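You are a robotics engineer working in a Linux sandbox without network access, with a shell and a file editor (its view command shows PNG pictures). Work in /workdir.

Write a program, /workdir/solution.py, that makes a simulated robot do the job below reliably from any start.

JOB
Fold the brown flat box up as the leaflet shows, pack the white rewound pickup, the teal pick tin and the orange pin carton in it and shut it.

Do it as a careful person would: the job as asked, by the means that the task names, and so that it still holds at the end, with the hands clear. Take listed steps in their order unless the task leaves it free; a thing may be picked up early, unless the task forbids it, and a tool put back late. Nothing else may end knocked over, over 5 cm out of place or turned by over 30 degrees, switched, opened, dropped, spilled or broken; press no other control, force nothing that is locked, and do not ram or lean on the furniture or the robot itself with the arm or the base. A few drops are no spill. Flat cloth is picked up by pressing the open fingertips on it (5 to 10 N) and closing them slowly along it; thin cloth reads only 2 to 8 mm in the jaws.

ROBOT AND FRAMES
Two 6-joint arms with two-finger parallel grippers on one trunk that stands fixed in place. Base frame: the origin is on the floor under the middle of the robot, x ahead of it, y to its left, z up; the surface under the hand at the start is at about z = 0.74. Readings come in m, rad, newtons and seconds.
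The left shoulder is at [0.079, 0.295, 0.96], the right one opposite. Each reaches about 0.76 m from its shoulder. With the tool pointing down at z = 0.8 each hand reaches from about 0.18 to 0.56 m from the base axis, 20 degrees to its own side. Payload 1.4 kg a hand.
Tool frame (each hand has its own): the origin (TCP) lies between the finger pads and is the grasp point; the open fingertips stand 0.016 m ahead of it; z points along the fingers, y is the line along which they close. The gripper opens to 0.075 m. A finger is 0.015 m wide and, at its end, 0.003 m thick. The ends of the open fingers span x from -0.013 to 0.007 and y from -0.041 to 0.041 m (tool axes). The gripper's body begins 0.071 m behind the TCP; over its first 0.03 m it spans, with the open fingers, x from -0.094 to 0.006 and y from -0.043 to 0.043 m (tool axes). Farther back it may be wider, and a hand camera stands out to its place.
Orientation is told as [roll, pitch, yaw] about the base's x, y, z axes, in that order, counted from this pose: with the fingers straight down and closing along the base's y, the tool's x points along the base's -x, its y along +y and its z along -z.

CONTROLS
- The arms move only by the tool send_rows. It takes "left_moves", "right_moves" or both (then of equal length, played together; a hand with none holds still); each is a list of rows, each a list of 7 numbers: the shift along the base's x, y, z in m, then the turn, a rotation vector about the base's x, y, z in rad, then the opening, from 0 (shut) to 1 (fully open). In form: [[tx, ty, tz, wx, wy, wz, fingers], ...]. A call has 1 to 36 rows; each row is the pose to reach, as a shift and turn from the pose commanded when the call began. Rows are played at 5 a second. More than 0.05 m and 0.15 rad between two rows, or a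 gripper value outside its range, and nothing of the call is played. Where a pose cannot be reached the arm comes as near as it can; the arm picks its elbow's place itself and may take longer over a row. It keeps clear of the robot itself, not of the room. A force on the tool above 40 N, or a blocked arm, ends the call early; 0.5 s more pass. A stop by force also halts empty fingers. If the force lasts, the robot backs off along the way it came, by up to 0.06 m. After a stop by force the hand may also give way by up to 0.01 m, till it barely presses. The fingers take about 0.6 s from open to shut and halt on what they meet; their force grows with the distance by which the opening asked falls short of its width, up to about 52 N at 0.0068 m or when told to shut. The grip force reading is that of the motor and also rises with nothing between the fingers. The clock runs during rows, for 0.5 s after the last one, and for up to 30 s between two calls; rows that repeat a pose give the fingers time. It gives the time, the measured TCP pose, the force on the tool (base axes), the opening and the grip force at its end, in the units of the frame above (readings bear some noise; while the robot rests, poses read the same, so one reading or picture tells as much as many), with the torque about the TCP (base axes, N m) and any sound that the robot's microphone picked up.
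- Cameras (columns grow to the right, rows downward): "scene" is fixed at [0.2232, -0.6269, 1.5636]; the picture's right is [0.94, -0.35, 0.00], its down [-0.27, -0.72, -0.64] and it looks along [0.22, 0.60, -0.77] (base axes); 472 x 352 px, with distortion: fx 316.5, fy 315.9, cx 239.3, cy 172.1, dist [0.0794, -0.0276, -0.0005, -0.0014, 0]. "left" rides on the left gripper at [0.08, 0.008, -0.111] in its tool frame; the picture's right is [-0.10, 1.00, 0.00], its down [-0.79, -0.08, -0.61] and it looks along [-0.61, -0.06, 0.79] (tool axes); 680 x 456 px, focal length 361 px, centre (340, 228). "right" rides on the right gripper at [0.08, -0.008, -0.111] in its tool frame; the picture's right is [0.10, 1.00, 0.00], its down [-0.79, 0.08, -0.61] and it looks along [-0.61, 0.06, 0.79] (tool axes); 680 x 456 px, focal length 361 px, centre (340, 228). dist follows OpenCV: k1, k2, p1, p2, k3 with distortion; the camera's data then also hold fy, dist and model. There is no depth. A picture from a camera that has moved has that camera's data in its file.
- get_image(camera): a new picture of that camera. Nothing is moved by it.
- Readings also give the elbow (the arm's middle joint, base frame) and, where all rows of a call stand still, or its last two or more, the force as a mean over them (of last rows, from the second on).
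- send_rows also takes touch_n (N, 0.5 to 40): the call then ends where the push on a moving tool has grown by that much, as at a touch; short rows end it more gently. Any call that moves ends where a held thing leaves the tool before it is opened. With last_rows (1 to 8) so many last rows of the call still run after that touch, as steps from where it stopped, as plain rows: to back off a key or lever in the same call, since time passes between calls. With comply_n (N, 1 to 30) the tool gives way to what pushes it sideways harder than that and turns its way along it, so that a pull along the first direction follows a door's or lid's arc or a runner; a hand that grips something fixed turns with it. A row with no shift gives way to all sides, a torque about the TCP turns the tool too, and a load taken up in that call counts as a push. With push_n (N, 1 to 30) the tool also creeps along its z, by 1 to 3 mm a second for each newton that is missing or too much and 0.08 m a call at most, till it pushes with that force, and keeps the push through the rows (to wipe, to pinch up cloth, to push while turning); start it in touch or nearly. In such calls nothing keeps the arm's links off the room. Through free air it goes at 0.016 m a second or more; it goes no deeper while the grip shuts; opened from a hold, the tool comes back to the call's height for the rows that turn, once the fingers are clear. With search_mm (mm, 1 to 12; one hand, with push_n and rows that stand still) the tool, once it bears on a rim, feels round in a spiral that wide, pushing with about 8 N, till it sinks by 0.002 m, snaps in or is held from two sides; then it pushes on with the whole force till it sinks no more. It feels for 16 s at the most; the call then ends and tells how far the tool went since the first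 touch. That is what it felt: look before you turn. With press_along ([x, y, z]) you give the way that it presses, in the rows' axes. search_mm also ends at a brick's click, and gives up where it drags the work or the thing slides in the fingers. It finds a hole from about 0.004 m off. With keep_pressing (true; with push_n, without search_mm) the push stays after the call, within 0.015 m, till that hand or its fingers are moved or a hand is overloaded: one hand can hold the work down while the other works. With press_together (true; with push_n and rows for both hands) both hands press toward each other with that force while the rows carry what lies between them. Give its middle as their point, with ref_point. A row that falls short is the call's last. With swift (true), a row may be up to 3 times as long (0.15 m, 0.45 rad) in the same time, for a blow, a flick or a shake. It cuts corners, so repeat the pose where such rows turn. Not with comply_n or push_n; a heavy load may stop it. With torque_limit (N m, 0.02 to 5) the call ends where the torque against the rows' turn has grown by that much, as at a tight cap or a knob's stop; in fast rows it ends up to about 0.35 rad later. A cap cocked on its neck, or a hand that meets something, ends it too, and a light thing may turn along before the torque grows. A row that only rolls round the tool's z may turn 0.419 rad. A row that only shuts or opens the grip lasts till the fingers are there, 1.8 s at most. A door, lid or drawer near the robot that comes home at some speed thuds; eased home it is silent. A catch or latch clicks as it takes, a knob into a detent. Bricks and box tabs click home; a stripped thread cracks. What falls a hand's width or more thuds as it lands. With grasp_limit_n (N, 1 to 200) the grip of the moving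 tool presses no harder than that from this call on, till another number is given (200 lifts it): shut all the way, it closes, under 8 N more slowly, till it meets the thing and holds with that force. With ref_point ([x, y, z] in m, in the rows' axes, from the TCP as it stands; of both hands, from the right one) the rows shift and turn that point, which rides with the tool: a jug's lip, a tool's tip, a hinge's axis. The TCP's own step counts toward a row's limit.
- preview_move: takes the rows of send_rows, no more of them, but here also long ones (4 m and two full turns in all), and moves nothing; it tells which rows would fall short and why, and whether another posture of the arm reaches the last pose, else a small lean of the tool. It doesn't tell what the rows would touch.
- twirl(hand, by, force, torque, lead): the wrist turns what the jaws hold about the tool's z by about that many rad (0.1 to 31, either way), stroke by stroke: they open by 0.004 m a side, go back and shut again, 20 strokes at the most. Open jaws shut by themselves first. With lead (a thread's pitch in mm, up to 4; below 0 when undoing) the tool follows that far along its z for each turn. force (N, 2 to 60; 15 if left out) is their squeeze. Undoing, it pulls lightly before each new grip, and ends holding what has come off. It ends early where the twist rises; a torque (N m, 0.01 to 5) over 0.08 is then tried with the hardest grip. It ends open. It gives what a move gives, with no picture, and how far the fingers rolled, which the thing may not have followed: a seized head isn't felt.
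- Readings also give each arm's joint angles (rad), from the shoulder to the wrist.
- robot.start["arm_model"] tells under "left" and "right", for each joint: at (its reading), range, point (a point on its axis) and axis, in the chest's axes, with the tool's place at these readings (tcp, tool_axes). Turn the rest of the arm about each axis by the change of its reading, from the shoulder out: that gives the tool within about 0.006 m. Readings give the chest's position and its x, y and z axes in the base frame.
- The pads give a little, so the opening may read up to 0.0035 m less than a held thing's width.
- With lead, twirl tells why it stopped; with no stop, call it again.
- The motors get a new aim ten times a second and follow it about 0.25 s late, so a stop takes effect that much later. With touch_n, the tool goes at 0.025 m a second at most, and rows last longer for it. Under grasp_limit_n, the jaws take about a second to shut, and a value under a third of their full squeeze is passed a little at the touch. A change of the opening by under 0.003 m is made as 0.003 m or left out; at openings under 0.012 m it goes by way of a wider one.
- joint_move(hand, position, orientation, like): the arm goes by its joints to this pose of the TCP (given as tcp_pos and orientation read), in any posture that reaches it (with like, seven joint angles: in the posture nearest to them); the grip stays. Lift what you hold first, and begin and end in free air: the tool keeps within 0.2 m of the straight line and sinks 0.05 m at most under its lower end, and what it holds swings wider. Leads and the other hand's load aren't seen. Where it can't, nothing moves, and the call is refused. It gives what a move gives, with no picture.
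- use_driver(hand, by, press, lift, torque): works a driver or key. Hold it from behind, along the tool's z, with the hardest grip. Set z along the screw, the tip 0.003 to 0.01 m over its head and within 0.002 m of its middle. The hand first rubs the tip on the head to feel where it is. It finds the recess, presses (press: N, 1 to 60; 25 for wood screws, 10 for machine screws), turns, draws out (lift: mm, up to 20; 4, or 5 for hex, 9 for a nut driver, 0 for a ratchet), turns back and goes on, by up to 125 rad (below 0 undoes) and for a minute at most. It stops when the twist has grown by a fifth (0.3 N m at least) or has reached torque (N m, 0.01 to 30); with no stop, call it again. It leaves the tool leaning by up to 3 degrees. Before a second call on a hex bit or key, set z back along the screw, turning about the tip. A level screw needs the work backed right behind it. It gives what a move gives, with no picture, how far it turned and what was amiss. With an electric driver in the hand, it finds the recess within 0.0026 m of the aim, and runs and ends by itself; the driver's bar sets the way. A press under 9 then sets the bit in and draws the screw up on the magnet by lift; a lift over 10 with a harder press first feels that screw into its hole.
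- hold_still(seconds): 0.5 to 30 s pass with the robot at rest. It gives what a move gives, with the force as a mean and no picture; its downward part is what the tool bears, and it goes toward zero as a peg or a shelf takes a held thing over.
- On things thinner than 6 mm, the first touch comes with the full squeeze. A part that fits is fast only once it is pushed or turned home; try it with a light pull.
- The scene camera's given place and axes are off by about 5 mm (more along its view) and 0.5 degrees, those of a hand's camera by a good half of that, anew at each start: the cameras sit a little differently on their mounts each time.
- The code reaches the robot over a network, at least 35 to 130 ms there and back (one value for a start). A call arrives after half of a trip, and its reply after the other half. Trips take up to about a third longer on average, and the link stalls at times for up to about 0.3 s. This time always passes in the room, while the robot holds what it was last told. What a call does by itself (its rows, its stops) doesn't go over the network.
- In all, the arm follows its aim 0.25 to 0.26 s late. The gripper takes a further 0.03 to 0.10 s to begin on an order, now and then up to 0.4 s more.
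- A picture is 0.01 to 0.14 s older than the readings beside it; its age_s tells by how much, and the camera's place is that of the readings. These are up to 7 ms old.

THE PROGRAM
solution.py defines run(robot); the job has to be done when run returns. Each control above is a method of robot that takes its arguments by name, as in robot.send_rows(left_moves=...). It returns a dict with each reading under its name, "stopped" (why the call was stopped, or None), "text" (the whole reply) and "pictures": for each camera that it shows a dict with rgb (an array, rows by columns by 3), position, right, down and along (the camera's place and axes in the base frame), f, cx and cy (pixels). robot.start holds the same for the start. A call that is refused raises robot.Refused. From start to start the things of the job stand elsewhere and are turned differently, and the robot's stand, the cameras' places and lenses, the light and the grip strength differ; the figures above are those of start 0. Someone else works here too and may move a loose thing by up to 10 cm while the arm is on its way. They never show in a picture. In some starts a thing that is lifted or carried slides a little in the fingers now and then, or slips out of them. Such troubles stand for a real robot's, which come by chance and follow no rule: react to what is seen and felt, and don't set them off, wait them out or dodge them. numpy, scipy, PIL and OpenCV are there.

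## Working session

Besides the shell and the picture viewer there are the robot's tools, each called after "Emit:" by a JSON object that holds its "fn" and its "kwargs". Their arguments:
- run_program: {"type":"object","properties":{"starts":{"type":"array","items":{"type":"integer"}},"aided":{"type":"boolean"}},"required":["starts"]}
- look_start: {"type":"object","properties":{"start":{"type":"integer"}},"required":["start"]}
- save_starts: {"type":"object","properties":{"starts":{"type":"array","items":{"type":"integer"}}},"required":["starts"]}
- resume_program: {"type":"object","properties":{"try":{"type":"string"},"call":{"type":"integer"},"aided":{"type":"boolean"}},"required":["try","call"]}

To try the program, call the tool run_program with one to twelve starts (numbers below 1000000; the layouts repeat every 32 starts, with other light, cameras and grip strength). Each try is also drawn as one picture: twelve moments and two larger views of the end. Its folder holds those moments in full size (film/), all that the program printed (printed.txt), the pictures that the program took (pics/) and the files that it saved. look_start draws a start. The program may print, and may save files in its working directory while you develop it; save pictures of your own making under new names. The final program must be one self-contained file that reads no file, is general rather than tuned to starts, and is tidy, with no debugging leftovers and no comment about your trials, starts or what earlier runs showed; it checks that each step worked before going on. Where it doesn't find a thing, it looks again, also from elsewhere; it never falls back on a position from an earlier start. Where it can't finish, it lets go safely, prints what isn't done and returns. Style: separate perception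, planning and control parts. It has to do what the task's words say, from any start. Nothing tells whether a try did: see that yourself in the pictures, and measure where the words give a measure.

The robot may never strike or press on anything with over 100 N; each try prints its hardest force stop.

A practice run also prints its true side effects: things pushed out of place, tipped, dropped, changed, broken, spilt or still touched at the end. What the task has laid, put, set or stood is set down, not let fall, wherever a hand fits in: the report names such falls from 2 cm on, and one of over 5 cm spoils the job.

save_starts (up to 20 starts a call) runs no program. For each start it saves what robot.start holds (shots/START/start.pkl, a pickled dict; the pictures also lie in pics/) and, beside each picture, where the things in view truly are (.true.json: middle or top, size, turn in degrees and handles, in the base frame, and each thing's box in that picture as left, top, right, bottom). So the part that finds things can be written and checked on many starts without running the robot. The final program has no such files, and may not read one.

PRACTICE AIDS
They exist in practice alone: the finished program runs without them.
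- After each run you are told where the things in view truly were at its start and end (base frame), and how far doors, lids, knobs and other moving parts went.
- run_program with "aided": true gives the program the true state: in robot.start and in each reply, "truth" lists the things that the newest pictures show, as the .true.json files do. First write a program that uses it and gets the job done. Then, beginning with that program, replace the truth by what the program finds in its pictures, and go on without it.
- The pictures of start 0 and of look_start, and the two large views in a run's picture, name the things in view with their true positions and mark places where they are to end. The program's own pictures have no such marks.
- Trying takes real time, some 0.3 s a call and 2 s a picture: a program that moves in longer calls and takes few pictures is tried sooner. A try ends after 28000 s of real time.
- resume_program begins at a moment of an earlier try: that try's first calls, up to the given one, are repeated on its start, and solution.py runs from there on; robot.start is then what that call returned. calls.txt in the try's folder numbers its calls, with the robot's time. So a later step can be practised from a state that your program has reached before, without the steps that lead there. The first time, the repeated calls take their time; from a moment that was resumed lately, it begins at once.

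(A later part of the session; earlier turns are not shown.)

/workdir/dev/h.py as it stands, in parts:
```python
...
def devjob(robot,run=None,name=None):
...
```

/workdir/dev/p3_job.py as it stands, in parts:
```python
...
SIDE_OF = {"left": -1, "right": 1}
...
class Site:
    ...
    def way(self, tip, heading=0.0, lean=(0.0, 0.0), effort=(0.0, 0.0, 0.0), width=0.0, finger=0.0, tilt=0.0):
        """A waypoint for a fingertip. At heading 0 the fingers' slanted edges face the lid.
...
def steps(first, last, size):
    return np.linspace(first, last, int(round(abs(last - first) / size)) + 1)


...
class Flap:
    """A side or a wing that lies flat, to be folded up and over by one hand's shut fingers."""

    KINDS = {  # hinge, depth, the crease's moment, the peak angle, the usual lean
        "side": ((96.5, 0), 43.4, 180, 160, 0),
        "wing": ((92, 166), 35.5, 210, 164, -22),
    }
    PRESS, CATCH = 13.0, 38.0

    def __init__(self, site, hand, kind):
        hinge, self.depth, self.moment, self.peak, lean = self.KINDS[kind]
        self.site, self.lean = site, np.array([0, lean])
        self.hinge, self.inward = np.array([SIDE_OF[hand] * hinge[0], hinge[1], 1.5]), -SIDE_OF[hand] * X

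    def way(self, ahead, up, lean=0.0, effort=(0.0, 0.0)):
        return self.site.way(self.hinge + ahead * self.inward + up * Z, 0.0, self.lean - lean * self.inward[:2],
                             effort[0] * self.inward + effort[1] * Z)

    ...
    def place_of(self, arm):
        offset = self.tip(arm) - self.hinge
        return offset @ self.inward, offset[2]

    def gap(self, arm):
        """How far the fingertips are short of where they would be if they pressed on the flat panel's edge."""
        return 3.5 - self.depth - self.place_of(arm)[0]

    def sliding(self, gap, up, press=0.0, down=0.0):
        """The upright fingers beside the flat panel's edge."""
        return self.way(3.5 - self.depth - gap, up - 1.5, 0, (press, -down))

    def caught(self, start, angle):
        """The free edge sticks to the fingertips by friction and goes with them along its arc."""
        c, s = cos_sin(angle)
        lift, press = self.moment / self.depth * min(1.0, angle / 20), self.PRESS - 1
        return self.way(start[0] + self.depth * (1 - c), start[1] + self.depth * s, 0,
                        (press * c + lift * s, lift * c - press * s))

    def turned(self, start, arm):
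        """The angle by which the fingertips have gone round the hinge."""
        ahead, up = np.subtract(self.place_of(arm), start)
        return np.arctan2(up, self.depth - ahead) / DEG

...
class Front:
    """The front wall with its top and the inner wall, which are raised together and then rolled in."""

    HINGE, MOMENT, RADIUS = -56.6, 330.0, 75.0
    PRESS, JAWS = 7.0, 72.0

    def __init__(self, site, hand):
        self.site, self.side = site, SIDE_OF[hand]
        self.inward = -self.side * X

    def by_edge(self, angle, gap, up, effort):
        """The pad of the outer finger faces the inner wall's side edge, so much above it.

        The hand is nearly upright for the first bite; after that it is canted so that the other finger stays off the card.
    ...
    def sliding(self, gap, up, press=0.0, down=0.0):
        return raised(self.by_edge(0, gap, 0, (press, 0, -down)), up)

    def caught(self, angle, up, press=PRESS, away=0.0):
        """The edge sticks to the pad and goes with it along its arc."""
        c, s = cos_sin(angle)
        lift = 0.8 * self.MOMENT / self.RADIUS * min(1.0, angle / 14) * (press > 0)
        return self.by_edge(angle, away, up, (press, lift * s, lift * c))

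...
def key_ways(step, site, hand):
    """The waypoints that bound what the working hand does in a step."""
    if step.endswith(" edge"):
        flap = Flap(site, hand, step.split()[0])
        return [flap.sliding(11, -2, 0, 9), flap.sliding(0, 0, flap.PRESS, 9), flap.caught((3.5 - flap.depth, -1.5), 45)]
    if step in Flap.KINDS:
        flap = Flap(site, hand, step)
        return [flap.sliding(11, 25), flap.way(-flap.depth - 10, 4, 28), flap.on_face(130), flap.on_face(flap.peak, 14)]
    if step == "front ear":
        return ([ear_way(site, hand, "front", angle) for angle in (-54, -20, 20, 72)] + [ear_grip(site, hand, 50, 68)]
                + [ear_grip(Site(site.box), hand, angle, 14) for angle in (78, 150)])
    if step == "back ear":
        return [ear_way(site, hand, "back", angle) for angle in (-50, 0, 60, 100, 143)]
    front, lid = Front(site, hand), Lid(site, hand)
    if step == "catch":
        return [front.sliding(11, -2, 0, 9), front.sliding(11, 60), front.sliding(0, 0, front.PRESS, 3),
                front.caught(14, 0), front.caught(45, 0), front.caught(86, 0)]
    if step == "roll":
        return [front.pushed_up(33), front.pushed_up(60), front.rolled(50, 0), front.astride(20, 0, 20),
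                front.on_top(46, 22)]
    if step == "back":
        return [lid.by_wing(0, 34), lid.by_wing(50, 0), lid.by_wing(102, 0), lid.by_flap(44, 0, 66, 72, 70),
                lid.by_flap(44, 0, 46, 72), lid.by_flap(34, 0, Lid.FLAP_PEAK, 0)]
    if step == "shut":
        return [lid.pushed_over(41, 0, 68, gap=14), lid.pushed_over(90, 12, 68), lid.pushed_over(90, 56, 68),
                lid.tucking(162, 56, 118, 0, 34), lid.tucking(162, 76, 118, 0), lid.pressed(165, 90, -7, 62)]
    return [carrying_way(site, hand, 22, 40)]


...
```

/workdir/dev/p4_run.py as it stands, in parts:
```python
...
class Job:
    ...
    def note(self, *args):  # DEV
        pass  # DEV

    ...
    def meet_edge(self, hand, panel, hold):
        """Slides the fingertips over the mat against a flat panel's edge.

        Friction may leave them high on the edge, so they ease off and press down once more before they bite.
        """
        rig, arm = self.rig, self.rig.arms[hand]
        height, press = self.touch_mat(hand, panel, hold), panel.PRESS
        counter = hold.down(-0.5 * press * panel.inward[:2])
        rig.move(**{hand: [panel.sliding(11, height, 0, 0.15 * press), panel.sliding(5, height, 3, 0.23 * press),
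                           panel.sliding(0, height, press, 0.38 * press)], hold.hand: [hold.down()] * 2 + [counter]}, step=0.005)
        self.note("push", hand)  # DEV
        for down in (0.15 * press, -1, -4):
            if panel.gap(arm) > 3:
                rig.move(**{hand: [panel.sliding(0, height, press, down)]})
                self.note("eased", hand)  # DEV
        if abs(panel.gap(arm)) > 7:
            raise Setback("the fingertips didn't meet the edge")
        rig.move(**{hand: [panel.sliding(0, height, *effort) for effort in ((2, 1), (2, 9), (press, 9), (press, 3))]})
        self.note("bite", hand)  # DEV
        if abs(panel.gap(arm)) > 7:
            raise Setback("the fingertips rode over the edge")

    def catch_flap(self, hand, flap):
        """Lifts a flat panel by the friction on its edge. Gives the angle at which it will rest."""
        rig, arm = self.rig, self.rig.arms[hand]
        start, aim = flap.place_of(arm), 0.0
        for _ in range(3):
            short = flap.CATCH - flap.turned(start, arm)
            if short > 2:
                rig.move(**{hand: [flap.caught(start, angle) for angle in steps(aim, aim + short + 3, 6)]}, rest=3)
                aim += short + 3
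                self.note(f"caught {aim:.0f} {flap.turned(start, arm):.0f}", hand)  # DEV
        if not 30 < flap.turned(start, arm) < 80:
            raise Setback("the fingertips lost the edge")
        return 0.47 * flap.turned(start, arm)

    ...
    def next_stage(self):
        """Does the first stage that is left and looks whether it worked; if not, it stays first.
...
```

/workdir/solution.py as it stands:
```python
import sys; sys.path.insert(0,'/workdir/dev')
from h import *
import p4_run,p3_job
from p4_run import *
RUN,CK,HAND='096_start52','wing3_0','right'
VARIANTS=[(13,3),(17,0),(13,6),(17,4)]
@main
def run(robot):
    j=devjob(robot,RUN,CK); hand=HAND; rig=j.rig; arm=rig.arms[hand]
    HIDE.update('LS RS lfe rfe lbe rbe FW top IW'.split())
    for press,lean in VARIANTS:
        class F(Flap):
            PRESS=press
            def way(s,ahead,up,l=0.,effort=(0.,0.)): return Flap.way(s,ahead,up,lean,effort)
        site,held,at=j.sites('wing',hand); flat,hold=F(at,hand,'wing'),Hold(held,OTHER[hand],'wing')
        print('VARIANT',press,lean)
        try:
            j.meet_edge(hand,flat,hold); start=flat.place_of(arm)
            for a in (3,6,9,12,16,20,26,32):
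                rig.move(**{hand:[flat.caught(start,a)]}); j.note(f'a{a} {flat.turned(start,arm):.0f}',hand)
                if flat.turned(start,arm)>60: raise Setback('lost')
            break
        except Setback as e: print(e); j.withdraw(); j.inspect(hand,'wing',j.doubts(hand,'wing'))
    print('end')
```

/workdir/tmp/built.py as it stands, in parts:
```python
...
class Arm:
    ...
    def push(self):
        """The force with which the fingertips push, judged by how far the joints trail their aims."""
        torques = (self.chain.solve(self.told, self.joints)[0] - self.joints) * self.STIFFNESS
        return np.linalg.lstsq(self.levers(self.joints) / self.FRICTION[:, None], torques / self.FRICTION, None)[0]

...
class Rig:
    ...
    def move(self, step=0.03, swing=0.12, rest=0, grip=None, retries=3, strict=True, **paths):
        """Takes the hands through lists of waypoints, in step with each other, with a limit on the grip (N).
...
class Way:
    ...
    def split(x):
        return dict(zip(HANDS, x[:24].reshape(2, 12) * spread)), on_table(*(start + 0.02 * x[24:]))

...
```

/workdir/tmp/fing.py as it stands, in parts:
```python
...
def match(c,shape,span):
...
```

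```bash
cd /workdir; cut -c1-150 runs/097_start52/log.txt | grep -v eases
```

```text
VARIANT 13 3
[202] 582s touch: lw=101 box[352, 156, 742] -103 t0 |r tip[134.9, 164.7, -1.6] P[-0.1, 0.9, -3.9] w0
[203] 584s push: lw=101 box[352, 156, 742] -103 t0 |r tip[127.1, 162.1, -0.3] P[-14.5, 2.4, -8.8] w0
[204] 585s eased: lw=101 rw=1 box[352, 156, 742] -103 t0 |r tip[126.7, 162.9, 1.6] P[-15.2, 2.7, -7.5] w0
[205] 588s bite: lw=101 rw=1 box[352, 156, 742] -103 t0 |r tip[127.0, 162.7, 1.4] P[-14.7, 1.8, -7.1] w0
[206] 588s a3 8: lw=101 rw=8 box[353, 156, 742] -103 t0 |r tip[127.5, 163.7, 6.3] P[-13.6, 2.1, -4.3] w0
[207] 589s a6 11: lw=101 rw=11 box[353, 156, 742] -103 t0 |r tip[126.8, 163.9, 8.4] P[-13.5, 2.3, -4.2] w0
[208] 590s a9 16: lw=101 rw=14 box[353, 156, 742] -103 t0 |r tip[126.1, 163.8, 11.2] P[-13.4, 2.2, -3.8] w0
[209] 591s a12 110: lw=101 box[353, 156, 742] -103 t0 |r tip[83.4, 169.1, 24.0] P[-3.2, 0.8, -0.5] w0
lost
  [216] fit wing r n235 s1.00 d[0.4, 0.6, -1.4] -0.1 rw?=0/0
VARIANT 17 0
[218] 613s touch: lw=101 box[353, 156, 742] -103 t0 |r tip[134.5, 165.5, -1.3] P[0.1, 0.5, -3.6] w0
[219] 615s push: lw=101 box[353, 156, 742] -103 t0 |r tip[124.8, 161.9, 0.5] P[-17.4, 1.7, -9.0] w0
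[220] 618s bite: lw=101 box[353, 156, 742] -103 t0 |r tip[124.9, 163.3, 1.6] P[-18.8, 2.2, -8.1] w0
[221] 619s a3 9: lw=101 rw=8 box[353, 156, 742] -103 t0 |r tip[125.1, 163.6, 7.1] P[-17.5, 2.1, -4.9] w0
[222] 620s a6 12: lw=101 rw=12 box[353, 156, 742] -103 t0 |r tip[124.4, 163.7, 9.2] P[-17.6, 2.3, -5.2] w0
[223] 620s a9 14: lw=101 rw=14 box[353, 156, 742] -103 t0 |r tip[124.1, 163.8, 10.4] P[-17.8, 2.2, -5.1] w0
[224] 621s a12 19: lw=101 rw=19 box[353, 156, 742] -103 t0 |r tip[123.0, 163.4, 13.4] P[-17.8, 2.4, -5.4] w0
[225] 622s a16 22: lw=101 rw=23 box[353, 156, 742] -102 t0 |r tip[122.3, 163.6, 15.0] P[-17.8, 2.1, -4.6] w0
[226] 623s a20 39: lw=101 rw=42 box[353, 156, 742] -102 t0 |r tip[117.0, 163.7, 23.7] P[-18.1, 3.7, -8.8] w0
[227] 624s a26 41: lw=101 rw=45 box[353, 156, 742] -102 t0 |r tip[116.0, 163.3, 24.3] P[-17.3, 2.5, -7.6] w0
[228] 624s a32 125: lw=101 rw=78 box[353, 156, 742] -102 t0 |r tip[67.2, 164.6, 33.0] P[-4.7, 0.5, -1.7] w0
lost
  [235] fit wing r n226 s0.98 d[-0.6, -0.6, -1.8] -0.1 rw?=54/55
VARIANT 13 6
[237] 646s touch: lw=101 rw=55 box[353, 156, 742] -102 t0 |r tip[134.7, 165.0, -1.4] P[-0.3, 0.7, -4.1] w0
[238] 648s push: lw=101 rw=91 box[353, 156, 742] -102 t0 |r tip[96.8, 163.5, 4.2] P[-6.6, 1.5, -3.7] w0
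the fingertips didn't meet the edge
  [245] fit wing r n216 s0.99 d[-7.3, -3.3, -2.0] 3.5 rw?=54/55
VARIANT 17 4
[247] 671s touch: lw=101 rw=55 box[351, 164, 742] -99 t0 |r tip[135.0, 164.6, -1.5] P[-0.4, 0.8, -4.2] w0
[248] 673s push: lw=101 rw=94 box[351, 164, 742] -99 t0 |r tip[94.8, 162.0, 1.4] P[-10.8, 1.3, -4.8] w0
the fingertips didn't meet the edge
  [255] fit wing r n202 s0.99 d[-9.5, -4.7, -1.8] 4.3 rw?=54/55
end
```

```bash
cd /workdir; cat > tmp/frontstat.py <<'EOF'
import re,glob,numpy as np,sys
rows=[]
for f in sorted(glob.glob('runs/0[89]*_start*/log.txt')+glob.glob('runs/1*_start*/log.txt')):
    if int(f[5:8])<int(sys.argv[1]): continue
    cur=None
    for l in open(f):
        m=re.match(r'(catch) (left|right) (\d)',l)
        if m: cur=dict(f=f[5:-8],kind=m[1],hand=m[2],n=int(m[3])); rows.append(cur); continue
        if re.match(r'(ears|side|wing|roll|back|shut) (left|right)',l): cur=None
        if cur is None: continue
        m=re.search(r'eases \w+ \[\(\[([^\]]*)\]',l)
        if m: cur['ease']=eval(m[1])[1]
        m=re.search(r's (touch2?|push|eased|bite|hooked|up):.*box\[(-?\d+), (-?\d+), \d+\] (-?\d+).*tip(\[[^\]]*\]) P(\[[^\]]*\])',l)
        if m:
            k=m[1].split()[0].rstrip('2'); cur[k]=(eval(m[5]),eval(m[6])); cur['box']=(int(m[2]),int(m[3]),int(m[4]))
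            if k=='up': fw=re.search(r'FW=(-?\d+)',l); cur['fw']=fw and fw[1]
            if k=='eased': cur['ne']=cur.get('ne',0)+1
        m=re.search(r'fit catch.*FW\?=(-?\d+)/(\w+)',l)
        if m: cur.setdefault('rest',m[2])
        if l.startswith('catch: '): cur['fail']=l[7:].strip()[-32:]
for r in rows:
    if 'push' not in r: print(r['f'],r['hand'][0],r['n'],'rehook',r.get('fw'),r.get('rest'),r.get('fail','').upper()); continue
    s=1 if r['hand']=='right' else -1; x,y,a=r['box']; a=np.radians(a); R=np.array([[np.cos(a),-np.sin(a)],[np.sin(a),np.cos(a)]])
    t=np.array(r['touch'][0]); p=R@t[:2]+(x,y); rad=p-(60,-s*300); d=np.linalg.norm(rad); push=R@np.array([-s,0])
    b=r.get('bite',r['push'])
    print(r['f'],r['hand'][0],r['n'],'e',r.get('ease'),f"x{p[0]:.0f} r{d:.0f} rad{push@rad/d:+.2f} in{abs(b[0][0]):.1f} z{t[2]:+.1f} dz{b[0][2]-t[2]:+.1f} P{abs(b[1][0]):.0f},{b[1][1]:+.0f},{b[1][2]:+.0f} ne{r.get('ne',0)}",r.get('fw'),r.get('rest'),r.get('fail','').upper())
EOF
python3 tmp/frontstat.py 89
```

```text
089_start47 r 0 e 7.0 x256 r353 rad+0.80 in50.6 z+4.2 dz+1.4 P6,+0,-4 ne0 None 0 INGER LOST THE INNER WALL'S EDGE
089_start47 l 1 e 7.0 x250 r256 rad+0.71 in50.1 z+3.5 dz+1.6 P6,-0,-4 ne0 81 44 
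089_start55 l 0 e 7.0 x254 r314 rad+0.76 in52.3 z+4.1 dz+1.4 P8,-0,-6 ne0 None 0 INGER LOST THE INNER WALL'S EDGE
089_start55 l 1 e 7.0 x253 r317 rad+0.78 in52.5 z+4.3 dz+1.2 P7,-0,-5 ne0 70 37 
089_start56 r 0 e 7.0 x218 r352 rad+0.89 in50.0 z+4.8 dz+1.2 P7,-1,-6 ne0 None 0 INGER LOST THE INNER WALL'S EDGE
089_start56 r 1 e 7.0 x218 r351 rad+0.89 in49.3 z+4.3 dz+2.1 P7,-0,-5 ne0 89 48 
089_start59 l 0 e 7.0 x262 r348 rad+0.83 in50.8 z-1.3 dz+0.7 P7,-1,-4 ne0 80 44 
089_start60 r 0 e 7.0 x259 r324 rad+0.66 in53.1 z+3.0 dz+1.2 P8,-0,-4 ne0 None 0 INGER LOST THE INNER WALL'S EDGE
089_start60 r 1 e 7.0 x259 r323 rad+0.66 in53.1 z+2.8 dz+1.1 P8,-0,-5 ne0 69 36 
089_start61 r 0 e 0.0 x286 r345 rad+0.70 in52.7 z+4.4 dz+1.2 P8,-0,-4 ne0 80 43 
089_start62 r 0 e 7.0 x257 r291 rad+0.66 in52.1 z+4.4 dz+1.0 P7,-0,-4 ne0 71 38 
089_start63 r 0 e 7.0 x240 r247 rad+0.67 in50.6 z+3.7 dz+1.7 P7,+0,-4 ne0 26 26 INGER LOST THE INNER WALL'S EDGE
089_start63 r 1 rehook 83 45 
089_start65 r 0 e 7.0 x251 r322 rad+0.73 in50.7 z+3.7 dz+1.2 P7,+0,-4 ne0 None 0 INGER LOST THE INNER WALL'S EDGE
089_start65 r 1 e 7.0 x251 r321 rad+0.73 in50.5 z+3.9 dz+2.0 P7,-0,-5 ne0 91 50 
089_start83 l 0 e 0.0 x294 r316 rad+0.72 in50.3 z+4.2 dz+1.2 P7,-0,-5 ne0 90 50 
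090_start47 l 0 e 7.0 x244 r242 rad+0.61 in50.2 z+1.2 dz-0.2 P6,+0,-2 ne0 85 46 
090_start52 r 0 e 7.0 x221 r379 rad+0.92 in53.6 z+4.9 dz+1.0 P8,-0,-4 ne0 84 46 
090_start83 l 0 e 0.0 x293 r316 rad+0.72 in50.2 z+4.0 dz+1.8 P7,-0,-6 ne0 91 50 
096_start40 r 0 e 0.0 x286 r323 rad-0.01 in54.3 z+2.9 dz+0.0 P8,+0,-2 ne0 91 50 
096_start46 l 0 e 7.0 x246 r320 rad+0.65 in50.8 z+4.4 dz+1.5 P7,-0,-4 ne0 None 0 INGER LOST THE INNER WALL'S EDGE
096_start46 l 1 e 7.0 x245 r319 rad+0.65 in50.9 z+4.2 dz+1.5 P7,-0,-5 ne0 24 24 INGER LOST THE INNER WALL'S EDGE
096_start46 l 2 rehook 90 49 
096_start52 l 0 e 7.0 x236 r182 rad+0.04 in53.1 z+3.8 dz+1.7 P7,-0,-6 ne0 None 0 INGER LOST THE INNER WALL'S EDGE
096_start52 l 1 e 7.0 x234 r181 rad+0.07 in53.7 z+4.2 dz+1.0 P7,-0,-4 ne0 80 43 
096_start56 l 0 e 7.0 x234 r198 rad+0.27 in52.8 z+3.9 dz+0.7 P7,-1,-6 ne0 16 16 INGER LOST THE INNER WALL'S EDGE
096_start56 l 1 rehook 89 49 
```

```bash
cd /workdir; python3 - <<'EOF'
def rep(a,b,n=1):
    global s
    assert s.count(a)==n,(s.count(a),a)
    s=s.replace(a,b)
p='dev/p3_job.py'; s=open(p).read()
rep("""    KINDS = {  # hinge, depth, the crease's moment, the peak angle, the usual lean
        "side": ((96.5, 0), 43.4, 180, 160, 0),
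        "wing": ((92, 166), 35.5, 210, 164, -22),
    }
    PRESS, CATCH = 13.0, 38.0
""","""    KINDS = {  # hinge, depth, the crease's moment, the press on the edge, the peak angle, the usual lean
        "side": ((96.5, 0), 43.4, 180, 15, 160, 0),
        "wing": ((92, 166), 35.5, 210, 17, 164, -22),
    }
    CATCH = 38.0
""")
rep("hinge, self.depth, self.moment, self.peak, lean = self.KINDS[kind]","hinge, self.depth, self.moment, self.press, self.peak, lean = self.KINDS[kind]")
rep("""        self.hinge, self.inward = np.array([SIDE_OF[hand] * hinge[0], hinge[1], 1.5]), -SIDE_OF[hand] * X
""","""        self.hinge, self.inward = np.array([SIDE_OF[hand] * hinge[0], hinge[1], 1.5]), -SIDE_OF[hand] * X
        self.edge = 0.27 * self.press - self.depth  # Where the pressing fingertips read, since the arm gives unseen.
""")
rep("return 3.5 - self.depth - self.place_of(arm)[0]","return self.edge - self.place_of(arm)[0]")
rep("return self.way(3.5 - self.depth - gap, up - 1.5","return self.way(self.edge - gap, up - 1.5")
rep("min(1.0, angle / 20), self.PRESS - 1","min(1.0, angle / 20), self.press - 1")
rep("flap.sliding(0, 0, flap.PRESS, 9), flap.caught((3.5 - flap.depth, -1.5), 45)","flap.sliding(0, 0, flap.press, 9), flap.caught((flap.edge, -1.5), 45)")
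rep("""    HINGE, MOMENT, RADIUS = -56.6, 330.0, 75.0
    PRESS, JAWS = 7.0, 72.0
""","""    HINGE, MOMENT, RADIUS, JAWS = -56.6, 330.0, 75.0, 72.0
    press = 7.0
""")
rep("def caught(self, angle, up, press=PRESS, away=0.0)","def caught(self, angle, up, press=press, away=0.0)")
rep("front.sliding(0, 0, front.PRESS, 3)","front.sliding(0, 0, front.press, 3)")
open(p,'w').write(s)
p='dev/p4_run.py'; s=open(p).read()
rep("panel.PRESS","panel.press"); rep("front.PRESS","front.press")
rep("""        for _ in range(3):
            short = flap.CATCH - flap.turned(start, arm)
            if short > 2:
                rig.move(**{hand: [flap.caught(start, angle) for angle in steps(aim, aim + short + 3, 6)]}, rest=3)
                aim += short + 3
                self.note(f"caught {aim:.0f} {flap.turned(start, arm):.0f}", hand)  # DEV
""","""        for _ in range(7):
            short = flap.CATCH - flap.turned(start, arm)
            if short > 3:
                stride = max(short / 2, 5)
                rig.move(**{hand: [flap.caught(start, angle) for angle in steps(aim, aim + stride, 4)[1:]]}, rest=1)
                aim += stride
                self.note(f"caught {aim:.0f} {flap.turned(start, arm):.0f}", hand)  # DEV
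""")
open(p,'w').write(s)
p='dev/fake.py'; s=open(p).read()
s=s.replace('p.PRESS','p.press')
open(p,'w').write(s)
EOF
grep -n "PRESS" dev/p*.py; sed -n '/def meet_edge/,/def catch_flap/p' dev/p4_run.py; cat > tmp/sol_res.py <<'EOF'
import sys; sys.path.insert(0,'/workdir/dev')
from h import *
import p4_run
RUN,CK,N='096_start52','wing3_0',1
@main
def run(robot):
    j=devjob(robot,RUN,CK); n=len(j.stages)
    step=CK.rstrip('0123456789_'); hand=open(f'/workdir/runs/{RUN}/log.txt').read()
    while j.stages and len(j.stages)>n-N: j.next_stage()
    print('DONE')
EOF
cp tmp/sol_res.py solution.py
```

```text
    def meet_edge(self, hand, panel, hold):
        """Slides the fingertips over the mat against a flat panel's edge.

        Friction may leave them high on the edge, so they ease off and press down once more before they bite.
        """
        rig, arm = self.rig, self.rig.arms[hand]
        height, press = self.touch_mat(hand, panel, hold), panel.press
        counter = hold.down(-0.5 * press * panel.inward[:2])
        rig.move(**{hand: [panel.sliding(11, height, 0, 0.15 * press), panel.sliding(5, height, 3, 0.23 * press),
                           panel.sliding(0, height, press, 0.38 * press)], hold.hand: [hold.down()] * 2 + [counter]}, step=0.005)
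        self.note("push", hand)  # DEV
        for down in (0.15 * press, -1, -4):
            if panel.gap(arm) > 3:
                rig.move(**{hand: [panel.sliding(0, height, press, down)]})
                self.note("eased", hand)  # DEV
        if abs(panel.gap(arm)) > 7:
            raise Setback("the fingertips didn't meet the edge")
        rig.move(**{hand: [panel.sliding(0, height, *effort) for effort in ((2, 1), (2, 9), (press, 9), (press, 3))]})
        self.note("bite", hand)  # DEV
        if abs(panel.gap(arm)) > 7:
            raise Setback("the fingertips rode over the edge")

    def catch_flap(self, hand, flap):
```

Emit:
{"fn": "resume_program", "kwargs": {"try": "096_start52", "call": 200, "aided": true}}

```text
start 52: the program ran to its end; ended at 643 s after 27 calls; force stops 0; side effects: none; picture: runs/098_start52/film.png
truly, at the start (base frame, m): brown flat box middle [0.273, 0.091, 0.741], turned -68.0 degrees; white rewound pickup middle [0.426, 0.359, 0.749], turned -171.0 degrees; brown flat box inside top [0.275, 0.092, 0.743], turned -68.0 degrees; teal pick tin middle [0.465, -0.054, 0.748], turned -21.0 degrees; orange pin carton middle [0.431, -0.145, 0.748], turned -61.0 degrees; rectifier valve middle [0.308, -0.281, 0.794], turned -55.0 degrees; black amplifier knob middle [0.25, -0.43, 0.749], turned -105.0 degrees; black amplifier knob middle [0.25, -0.37, 0.749], turned -130.0 degrees; valve amplifier middle [0.4, -0.49, 0.796], turned -90.0 degrees; power valve middle [0.37, -0.281, 0.788], turned -70.0 degrees; brown flat box left back ear middle [0.301, 0.229, 0.741], turned to 0.0 degrees (shut 90.0, open 0.0); power valve middle [0.432, -0.281, 0.788], turned -120.0 degrees; small valve middle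 [0.308, -0.229, 0.778], turned -90.0 degrees; brown flat box left lid wing middle [0.375, 0.248, 0.741], turned to 0.0 degrees (shut 90.0, open 0.0); small valve middle [0.37, -0.229, 0.778], turned -90.0 degrees; brown flat box left side middle [0.229, 0.201, 0.741], turned to 0.0 degrees (shut 90.0, open 0.0)
truly, at the end (base frame, m): brown flat box middle [0.353, 0.156, 0.742], turned -103.0 degrees; white rewound pickup middle [0.426, 0.359, 0.749], turned -171.0 degrees; brown flat box inside top [0.354, 0.155, 0.743], turned -103.0 degrees; teal pick tin middle [0.465, -0.054, 0.748], turned -21.0 degrees; orange pin carton middle [0.431, -0.145, 0.748], turned -61.0 degrees; brown flat box left side middle [0.373, 0.25, 0.763], turned to 90.0 degrees (shut 90.0, open 0.0); brown flat box left front ear middle [0.315, 0.235, 0.763], turned to 89.5 degrees (shut 90.0, open 0.0); brown flat box right back ear middle [0.392, 0.073, 0.763], turned to 82.1 degrees (shut 90.0, open 0.0); brown flat box right lid wing middle [0.483, 0.036, 0.757], turned to 101.4 degrees (shut 90.0, open 0.0); brown flat box left back ear middle [0.423, 0.214, 0.763], turned to 82.4 degrees (shut 90.0, open 0.0); brown flat box right side middle [0.332, 0.061, 0.763], turned to 90.0 degrees (shut 90.0, open 0.0); brown flat box wall top middle [0.3, 0.167, 0.785], turned to 88.5 degrees (shut 90.0, open 0.0); brown flat box inner wall middle [0.304, 0.166, 0.764], turned to 90.5 degrees (shut 90.0, open 0.0); brown flat box front wall middle [0.297, 0.168, 0.763], turned to 89.3 degrees (shut 90.0, open 0.0); small valve middle [0.432, -0.229, 0.778], turned -90.0 degrees; small valve middle [0.37, -0.229, 0.778], turned -90.0 degrees
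truly, parts that move: brown flat box left back ear turns from 90 (shut) to 0 (open) degrees: 0 at the start, 0 to 82.4 on the way, 82.4 at the end; brown flat box left lid wing turns from 90 (shut) to 0 (open) degrees: 0 at the start, 0 to 101.2 on the way, 101.2 at the end; brown flat box left side turns from 90 (shut) to 0 (open) degrees: 0 at the start, 0 to 90 on the way, 90 at the end; brown flat box left front ear turns from 90 (shut) to 0 (open) degrees: 89.5 at the start, 89.5 to 89.5 on the way, 89.5 at the end; brown flat box right back ear turns from 90 (shut) to 0 (open) degrees: 82.1 at the start, 82.1 to 82.1 on the way, 82.1 at the end; brown flat box right lid wing turns from 90 (shut) to 0 (open) degrees: 0.4 at the start, -0.1 to 172 on the way, 101.4 at the end; brown flat box right side turns from 90 (shut) to 0 (open) degrees: 90 at the start, 90 to 90 on the way, 90 at the end; brown flat box wall top turns from 90 (shut) to 0 (open) degrees: 88.5 at the start, 88.5 to 88.5 on the way, 88.5 at the end
DONE
```

```bash
cd /workdir; cut -c1-190 runs/098_start52/log.txt | sed -E 's/(LS|RS|[lr][fb]e|FW|top|IW)=-?[0-9]+ //g'| grep -v eases
```

```text
  [203] fit wing r n233 s1.00 d[-0.5, 0.0, -1.1] 0.0 lw=100/None
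wing right 0
[205] 586s touch: lw=101 box[352, 156, 742] -103 t0 |r tip[134.2, 165.8, 0.0] P[-0.1, 0.8, -4.5] w0
[206] 588s push: lw=101 box[352, 156, 742] -103 t0 |r tip[61.6, 161.7, 11.9] P[-2.0, 0.8, -1.6] w0
wing: the fingertips didn't meet the edge
[206] 588s setback: lw=101 box[352, 156, 742] -103 t0 |l tip[-46.2, 143.9, -2.5] P[5.3, -1.2, -13.6] w0 |r tip[61.6, 161.7, 11.9] P[-2.0, 0.8, -1.6] w0
  [214] fit wing r n233 s0.99 d[0.9, -0.5, -2.0] 0.0 rw?=0/0
wing right 1
[216] 611s touch: lw=101 box[352, 156, 742] -103 t0 |r tip[135.0, 165.1, -1.6] P[-0.3, 0.9, -4.1] w0
[217] 613s push: lw=101 box[352, 156, 742] -103 t0 |r tip[125.6, 162.7, 0.1] P[-17.9, 2.5, -10.0] w0
[218] 616s bite: lw=101 box[353, 156, 742] -103 t0 |r tip[125.4, 163.2, 1.8] P[-18.7, 1.6, -7.3] w0
[219] 618s caught 19 34: lw=101 rw=37 box[353, 156, 742] -103 t0 |r tip[119.3, 163.9, 21.9] P[-18.3, 3.2, -8.0] w0
[220] 619s caught 24 44: lw=101 rw=49 box[353, 156, 742] -103 t0 |r tip[114.9, 164.0, 25.8] P[-17.6, 3.3, -9.1] w0
[221] 627s peak: lw=101 rw=172 box[353, 156, 742] -102 t0 |r tip[73.3, 162.2, 0.9] P[-2.9, -0.7, -9.2] w0
  [227] fit wing r n252 s1.00 d[-0.2, 1.1, -1.8] -0.3 rw?=98/101
DONE
```

```bash
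cd /workdir; grep -n "sliding(11" dev/p*.py; python3 - <<'EOF'
import re
for p in ('dev/p3_job.py','dev/p4_run.py'):
    s=open(p).read()
    s=re.sub(r'(\w+)\.sliding\(11,',r'\1.sliding(\1.BESIDE,',s)
    s=s.replace("    CATCH = 38.0\n","    BESIDE, CATCH = 15.0, 38.0\n").replace("HINGE, MOMENT, RADIUS, JAWS = -56.6, 330.0, 75.0, 72.0","HINGE, MOMENT, RADIUS, JAWS, BESIDE = -56.6, 330.0, 75.0, 72.0, 11.0")
    s=s.replace("panel.sliding(5, height, 3, 0.23 * press)","panel.sliding(6, height, 3, 0.2 * press)").replace("panel.sliding(0, height, press, 0.38 * press)","panel.sliding(0, height, press, 0.35 * press)")
    open(p,'w').write(s)
EOF
grep -n "BESIDE" dev/p*.py | cut -c1-200
```

```text
dev/p3_job.py:210:        return ([self.sliding(11, 0.6 * self.depth), self.way(-self.depth - 10, 4, 28), self.on_edge(17, 0)]
dev/p3_job.py:410:        return [flap.sliding(11, -2, 0, 9), flap.sliding(0, 0, flap.press, 9), flap.caught((flap.edge, -1.5), 45)]
dev/p3_job.py:413:        return [flap.sliding(11, 25), flap.way(-flap.depth - 10, 4, 28), flap.on_face(130), flap.on_face(flap.peak, 14)]
dev/p3_job.py:421:        return [front.sliding(11, -2, 0, 9), front.sliding(11, 60), front.sliding(0, 0, front.press, 3),
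dev/p4_run.py:257:        touch = [panel.sliding(11, -2, 0, down) for down in (0, 9, 9, 3)]
dev/p4_run.py:258:        rig.move(**{hand: [panel.sliding(11, 100), panel.sliding(11, 12)], hold.hand: [hold.over(100), hold.over(12)]})
dev/p4_run.py:280:        rig.move(**{hand: [panel.sliding(11, height, 0, 0.15 * press), panel.sliding(5, height, 3, 0.23 * press),
dev/p4_run.py:320:        rig.move(**{hand: [flat.sliding(11, 0.6 * flat.depth), *flap.hook_and_turn(rest)], hold.hand: [hold.down()]}, step=0.012)
dev/p3_job.py:145:    BESIDE, CATCH = 15.0, 38.0
dev/p3_job.py:210:        return ([self.sliding(self.BESIDE, 0.6 * self.depth), self.way(-self.depth - 10, 4, 28), self.on_edge(17, 0)]
dev/p3_job.py:247:    HINGE, MOMENT, RADIUS, JAWS, BESIDE = -56.6, 330.0, 75.0, 72.0, 11.0
dev/p3_job.py:410:        return [flap.sliding(flap.BESIDE, -2, 0, 9), flap.sliding(0, 0, flap.press, 9), flap.caught((flap.edge, -1.5), 45)]
dev/p3_job.py:413:        return [flap.sliding(flap.BESIDE, 25), flap.way(-flap.depth - 10, 4, 28), flap.on_face(130), flap.on_face(flap.peak, 14)]
dev/p3_job.py:421:        return [front.sliding(front.BESIDE, -2, 0, 9), front.sliding(front.BESIDE, 60), front.sliding(0, 0, front.press, 3),
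dev/p4_run.py:257:        touch = [panel.sliding(panel.BESIDE, -2, 0, down) for down in (0, 9, 9, 3)]
dev/p4_run.py:258:        rig.move(**{hand: [panel.sliding(panel.BESIDE, 100), panel.sliding(panel.BESIDE, 12)], hold.hand: [hold.over(100), hold.over(12)]})
dev/p4_run.py:280:        rig.move(**{hand: [panel.sliding(panel.BESIDE, height, 0, 0.15 * press), panel.sliding(6, height, 3, 0.2 * press),
dev/p4_run.py:320:        rig.move(**{hand: [flat.sliding(flat.BESIDE, 0.6 * flat.depth), *flap.hook_and_turn(rest)], hold.hand: [hold.down()]}, step=0.012)
```

```bash
cd /workdir && ls dev tmp && wc -l dev/*.py && cat dev/build.py
```

```text
dev:
__pycache__
ba.py
base.py
build.py
cal1.py
clear.py
col.py
fake.py
flat.py
g1.py
h.py
k1.py
lg.py
m0.py
m1.py
m2.py
mont.py
p0_geo.py
p1_vis.py
p2_ctl.py
p3_job.py
p4_run.py
plot.py
r1.py
rd.py
stiff.py
synth.py
t_8.py
t_find.py
t_items.py
t_k.py
t_keys.py
t_near.py
t_read.py
t_survey.py
t_turn.py
top.py
trace.py
zoom.py

tmp:
a.png
a.txt
a0.png
a1.png
a2.png
a3.png
am.pkl
am0.py
am1.py
b.txt
b1.py
body.pkl
body.png
body.py
body2.py
body3.py
body4.py
built.py
c.txt
c1.py
c46.py
catchstat.py
clr.py
col2.py
crops.py
crops0.pkl
crops1.pkl
cs.txt
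d.txt
e1.py
e2.py
e3.py
ear1.py
ear2.py
ear3.py
ease.py
f.png
f1.py
f1.txt
f2.py
f2.txt
f20.txt
f8.txt
fing.py
fits.pkl
fits2.pkl
frontstat.py
hold1.py
hold2.py
hold_clear.py
i0.txt
i1.txt
ik.py
it.py
it2.py
k.npz
ko.pkl
ko.py
ko2.py
ko3.py
ko4.py
ko5.pkl
ko5.py
ko6.py
l0.png
layouts.pkl
lg1.py
lg2.py
m.png
m2.png
m_scene0.png
m_scene1.png
mf.py
offsets.pkl
oor.py
oor2.py
pk.py
pl.py
r2.py
read_before.txt
s0.png
sc12.png
sc20.png
sc30.png
sc4.png
sc5.png
sc8.png
sh2.sh
short.sh
sol_catch.py
sol_full.py
sol_res.py
sol_tuck.py
tins.pkl
tinv.py
tinv2.py
top0.png
top1.png
top2.py
tr.py
v1.py
v2.py
w1.png
w1.py
w42.py
w43.py
wing1.py
x.txt
    29 dev/ba.py
    65 dev/base.py
    13 dev/build.py
    22 dev/cal1.py
    27 dev/clear.py
    14 dev/col.py
    57 dev/fake.py
    66 dev/flat.py
    17 dev/g1.py
    87 dev/h.py
    13 dev/k1.py
     6 dev/lg.py
    21 dev/m0.py
     9 dev/m1.py
    15 dev/m2.py
    11 dev/mont.py
   286 dev/p0_geo.py
   448 dev/p1_vis.py
   313 dev/p2_ctl.py
   692 dev/p3_job.py
   752 dev/p4_run.py
    16 dev/plot.py
    16 dev/r1.py
    16 dev/rd.py
    29 dev/stiff.py
    12 dev/synth.py
    12 dev/t_8.py
    15 dev/t_find.py
    36 dev/t_items.py
    18 dev/t_k.py
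    34 dev/t_keys.py
    11 dev/t_near.py
     9 dev/t_read.py
    18 dev/t_survey.py
    12 dev/t_turn.py
    19 dev/top.py
     9 dev/trace.py
     8 dev/zoom.py
  3253 total
"""concatenate the parts into one self-contained file"""
import re,sys
out=sys.argv[1] if len(sys.argv)>1 else '/workdir/solution.py'
parts=[]
for n in ('p0_geo','p1_vis','p2_ctl','p3_job','p4_run'):
    lines=[l.rstrip('\n') for l in open(f'/workdir/dev/{n}.py') if '# DEV' not in l]
    parts.append('\n'.join(lines).strip('\n'))
text='\n\n\n'.join(parts)+'\n'
text=re.sub(r'\n{3,}(    )',r'\n\n\1',text)
text=re.sub(r'\n{4,}','\n\n\n',text)
open(out,'w').write(text)
compile(text,out,'exec')
print(len(text.splitlines()),'lines')
```

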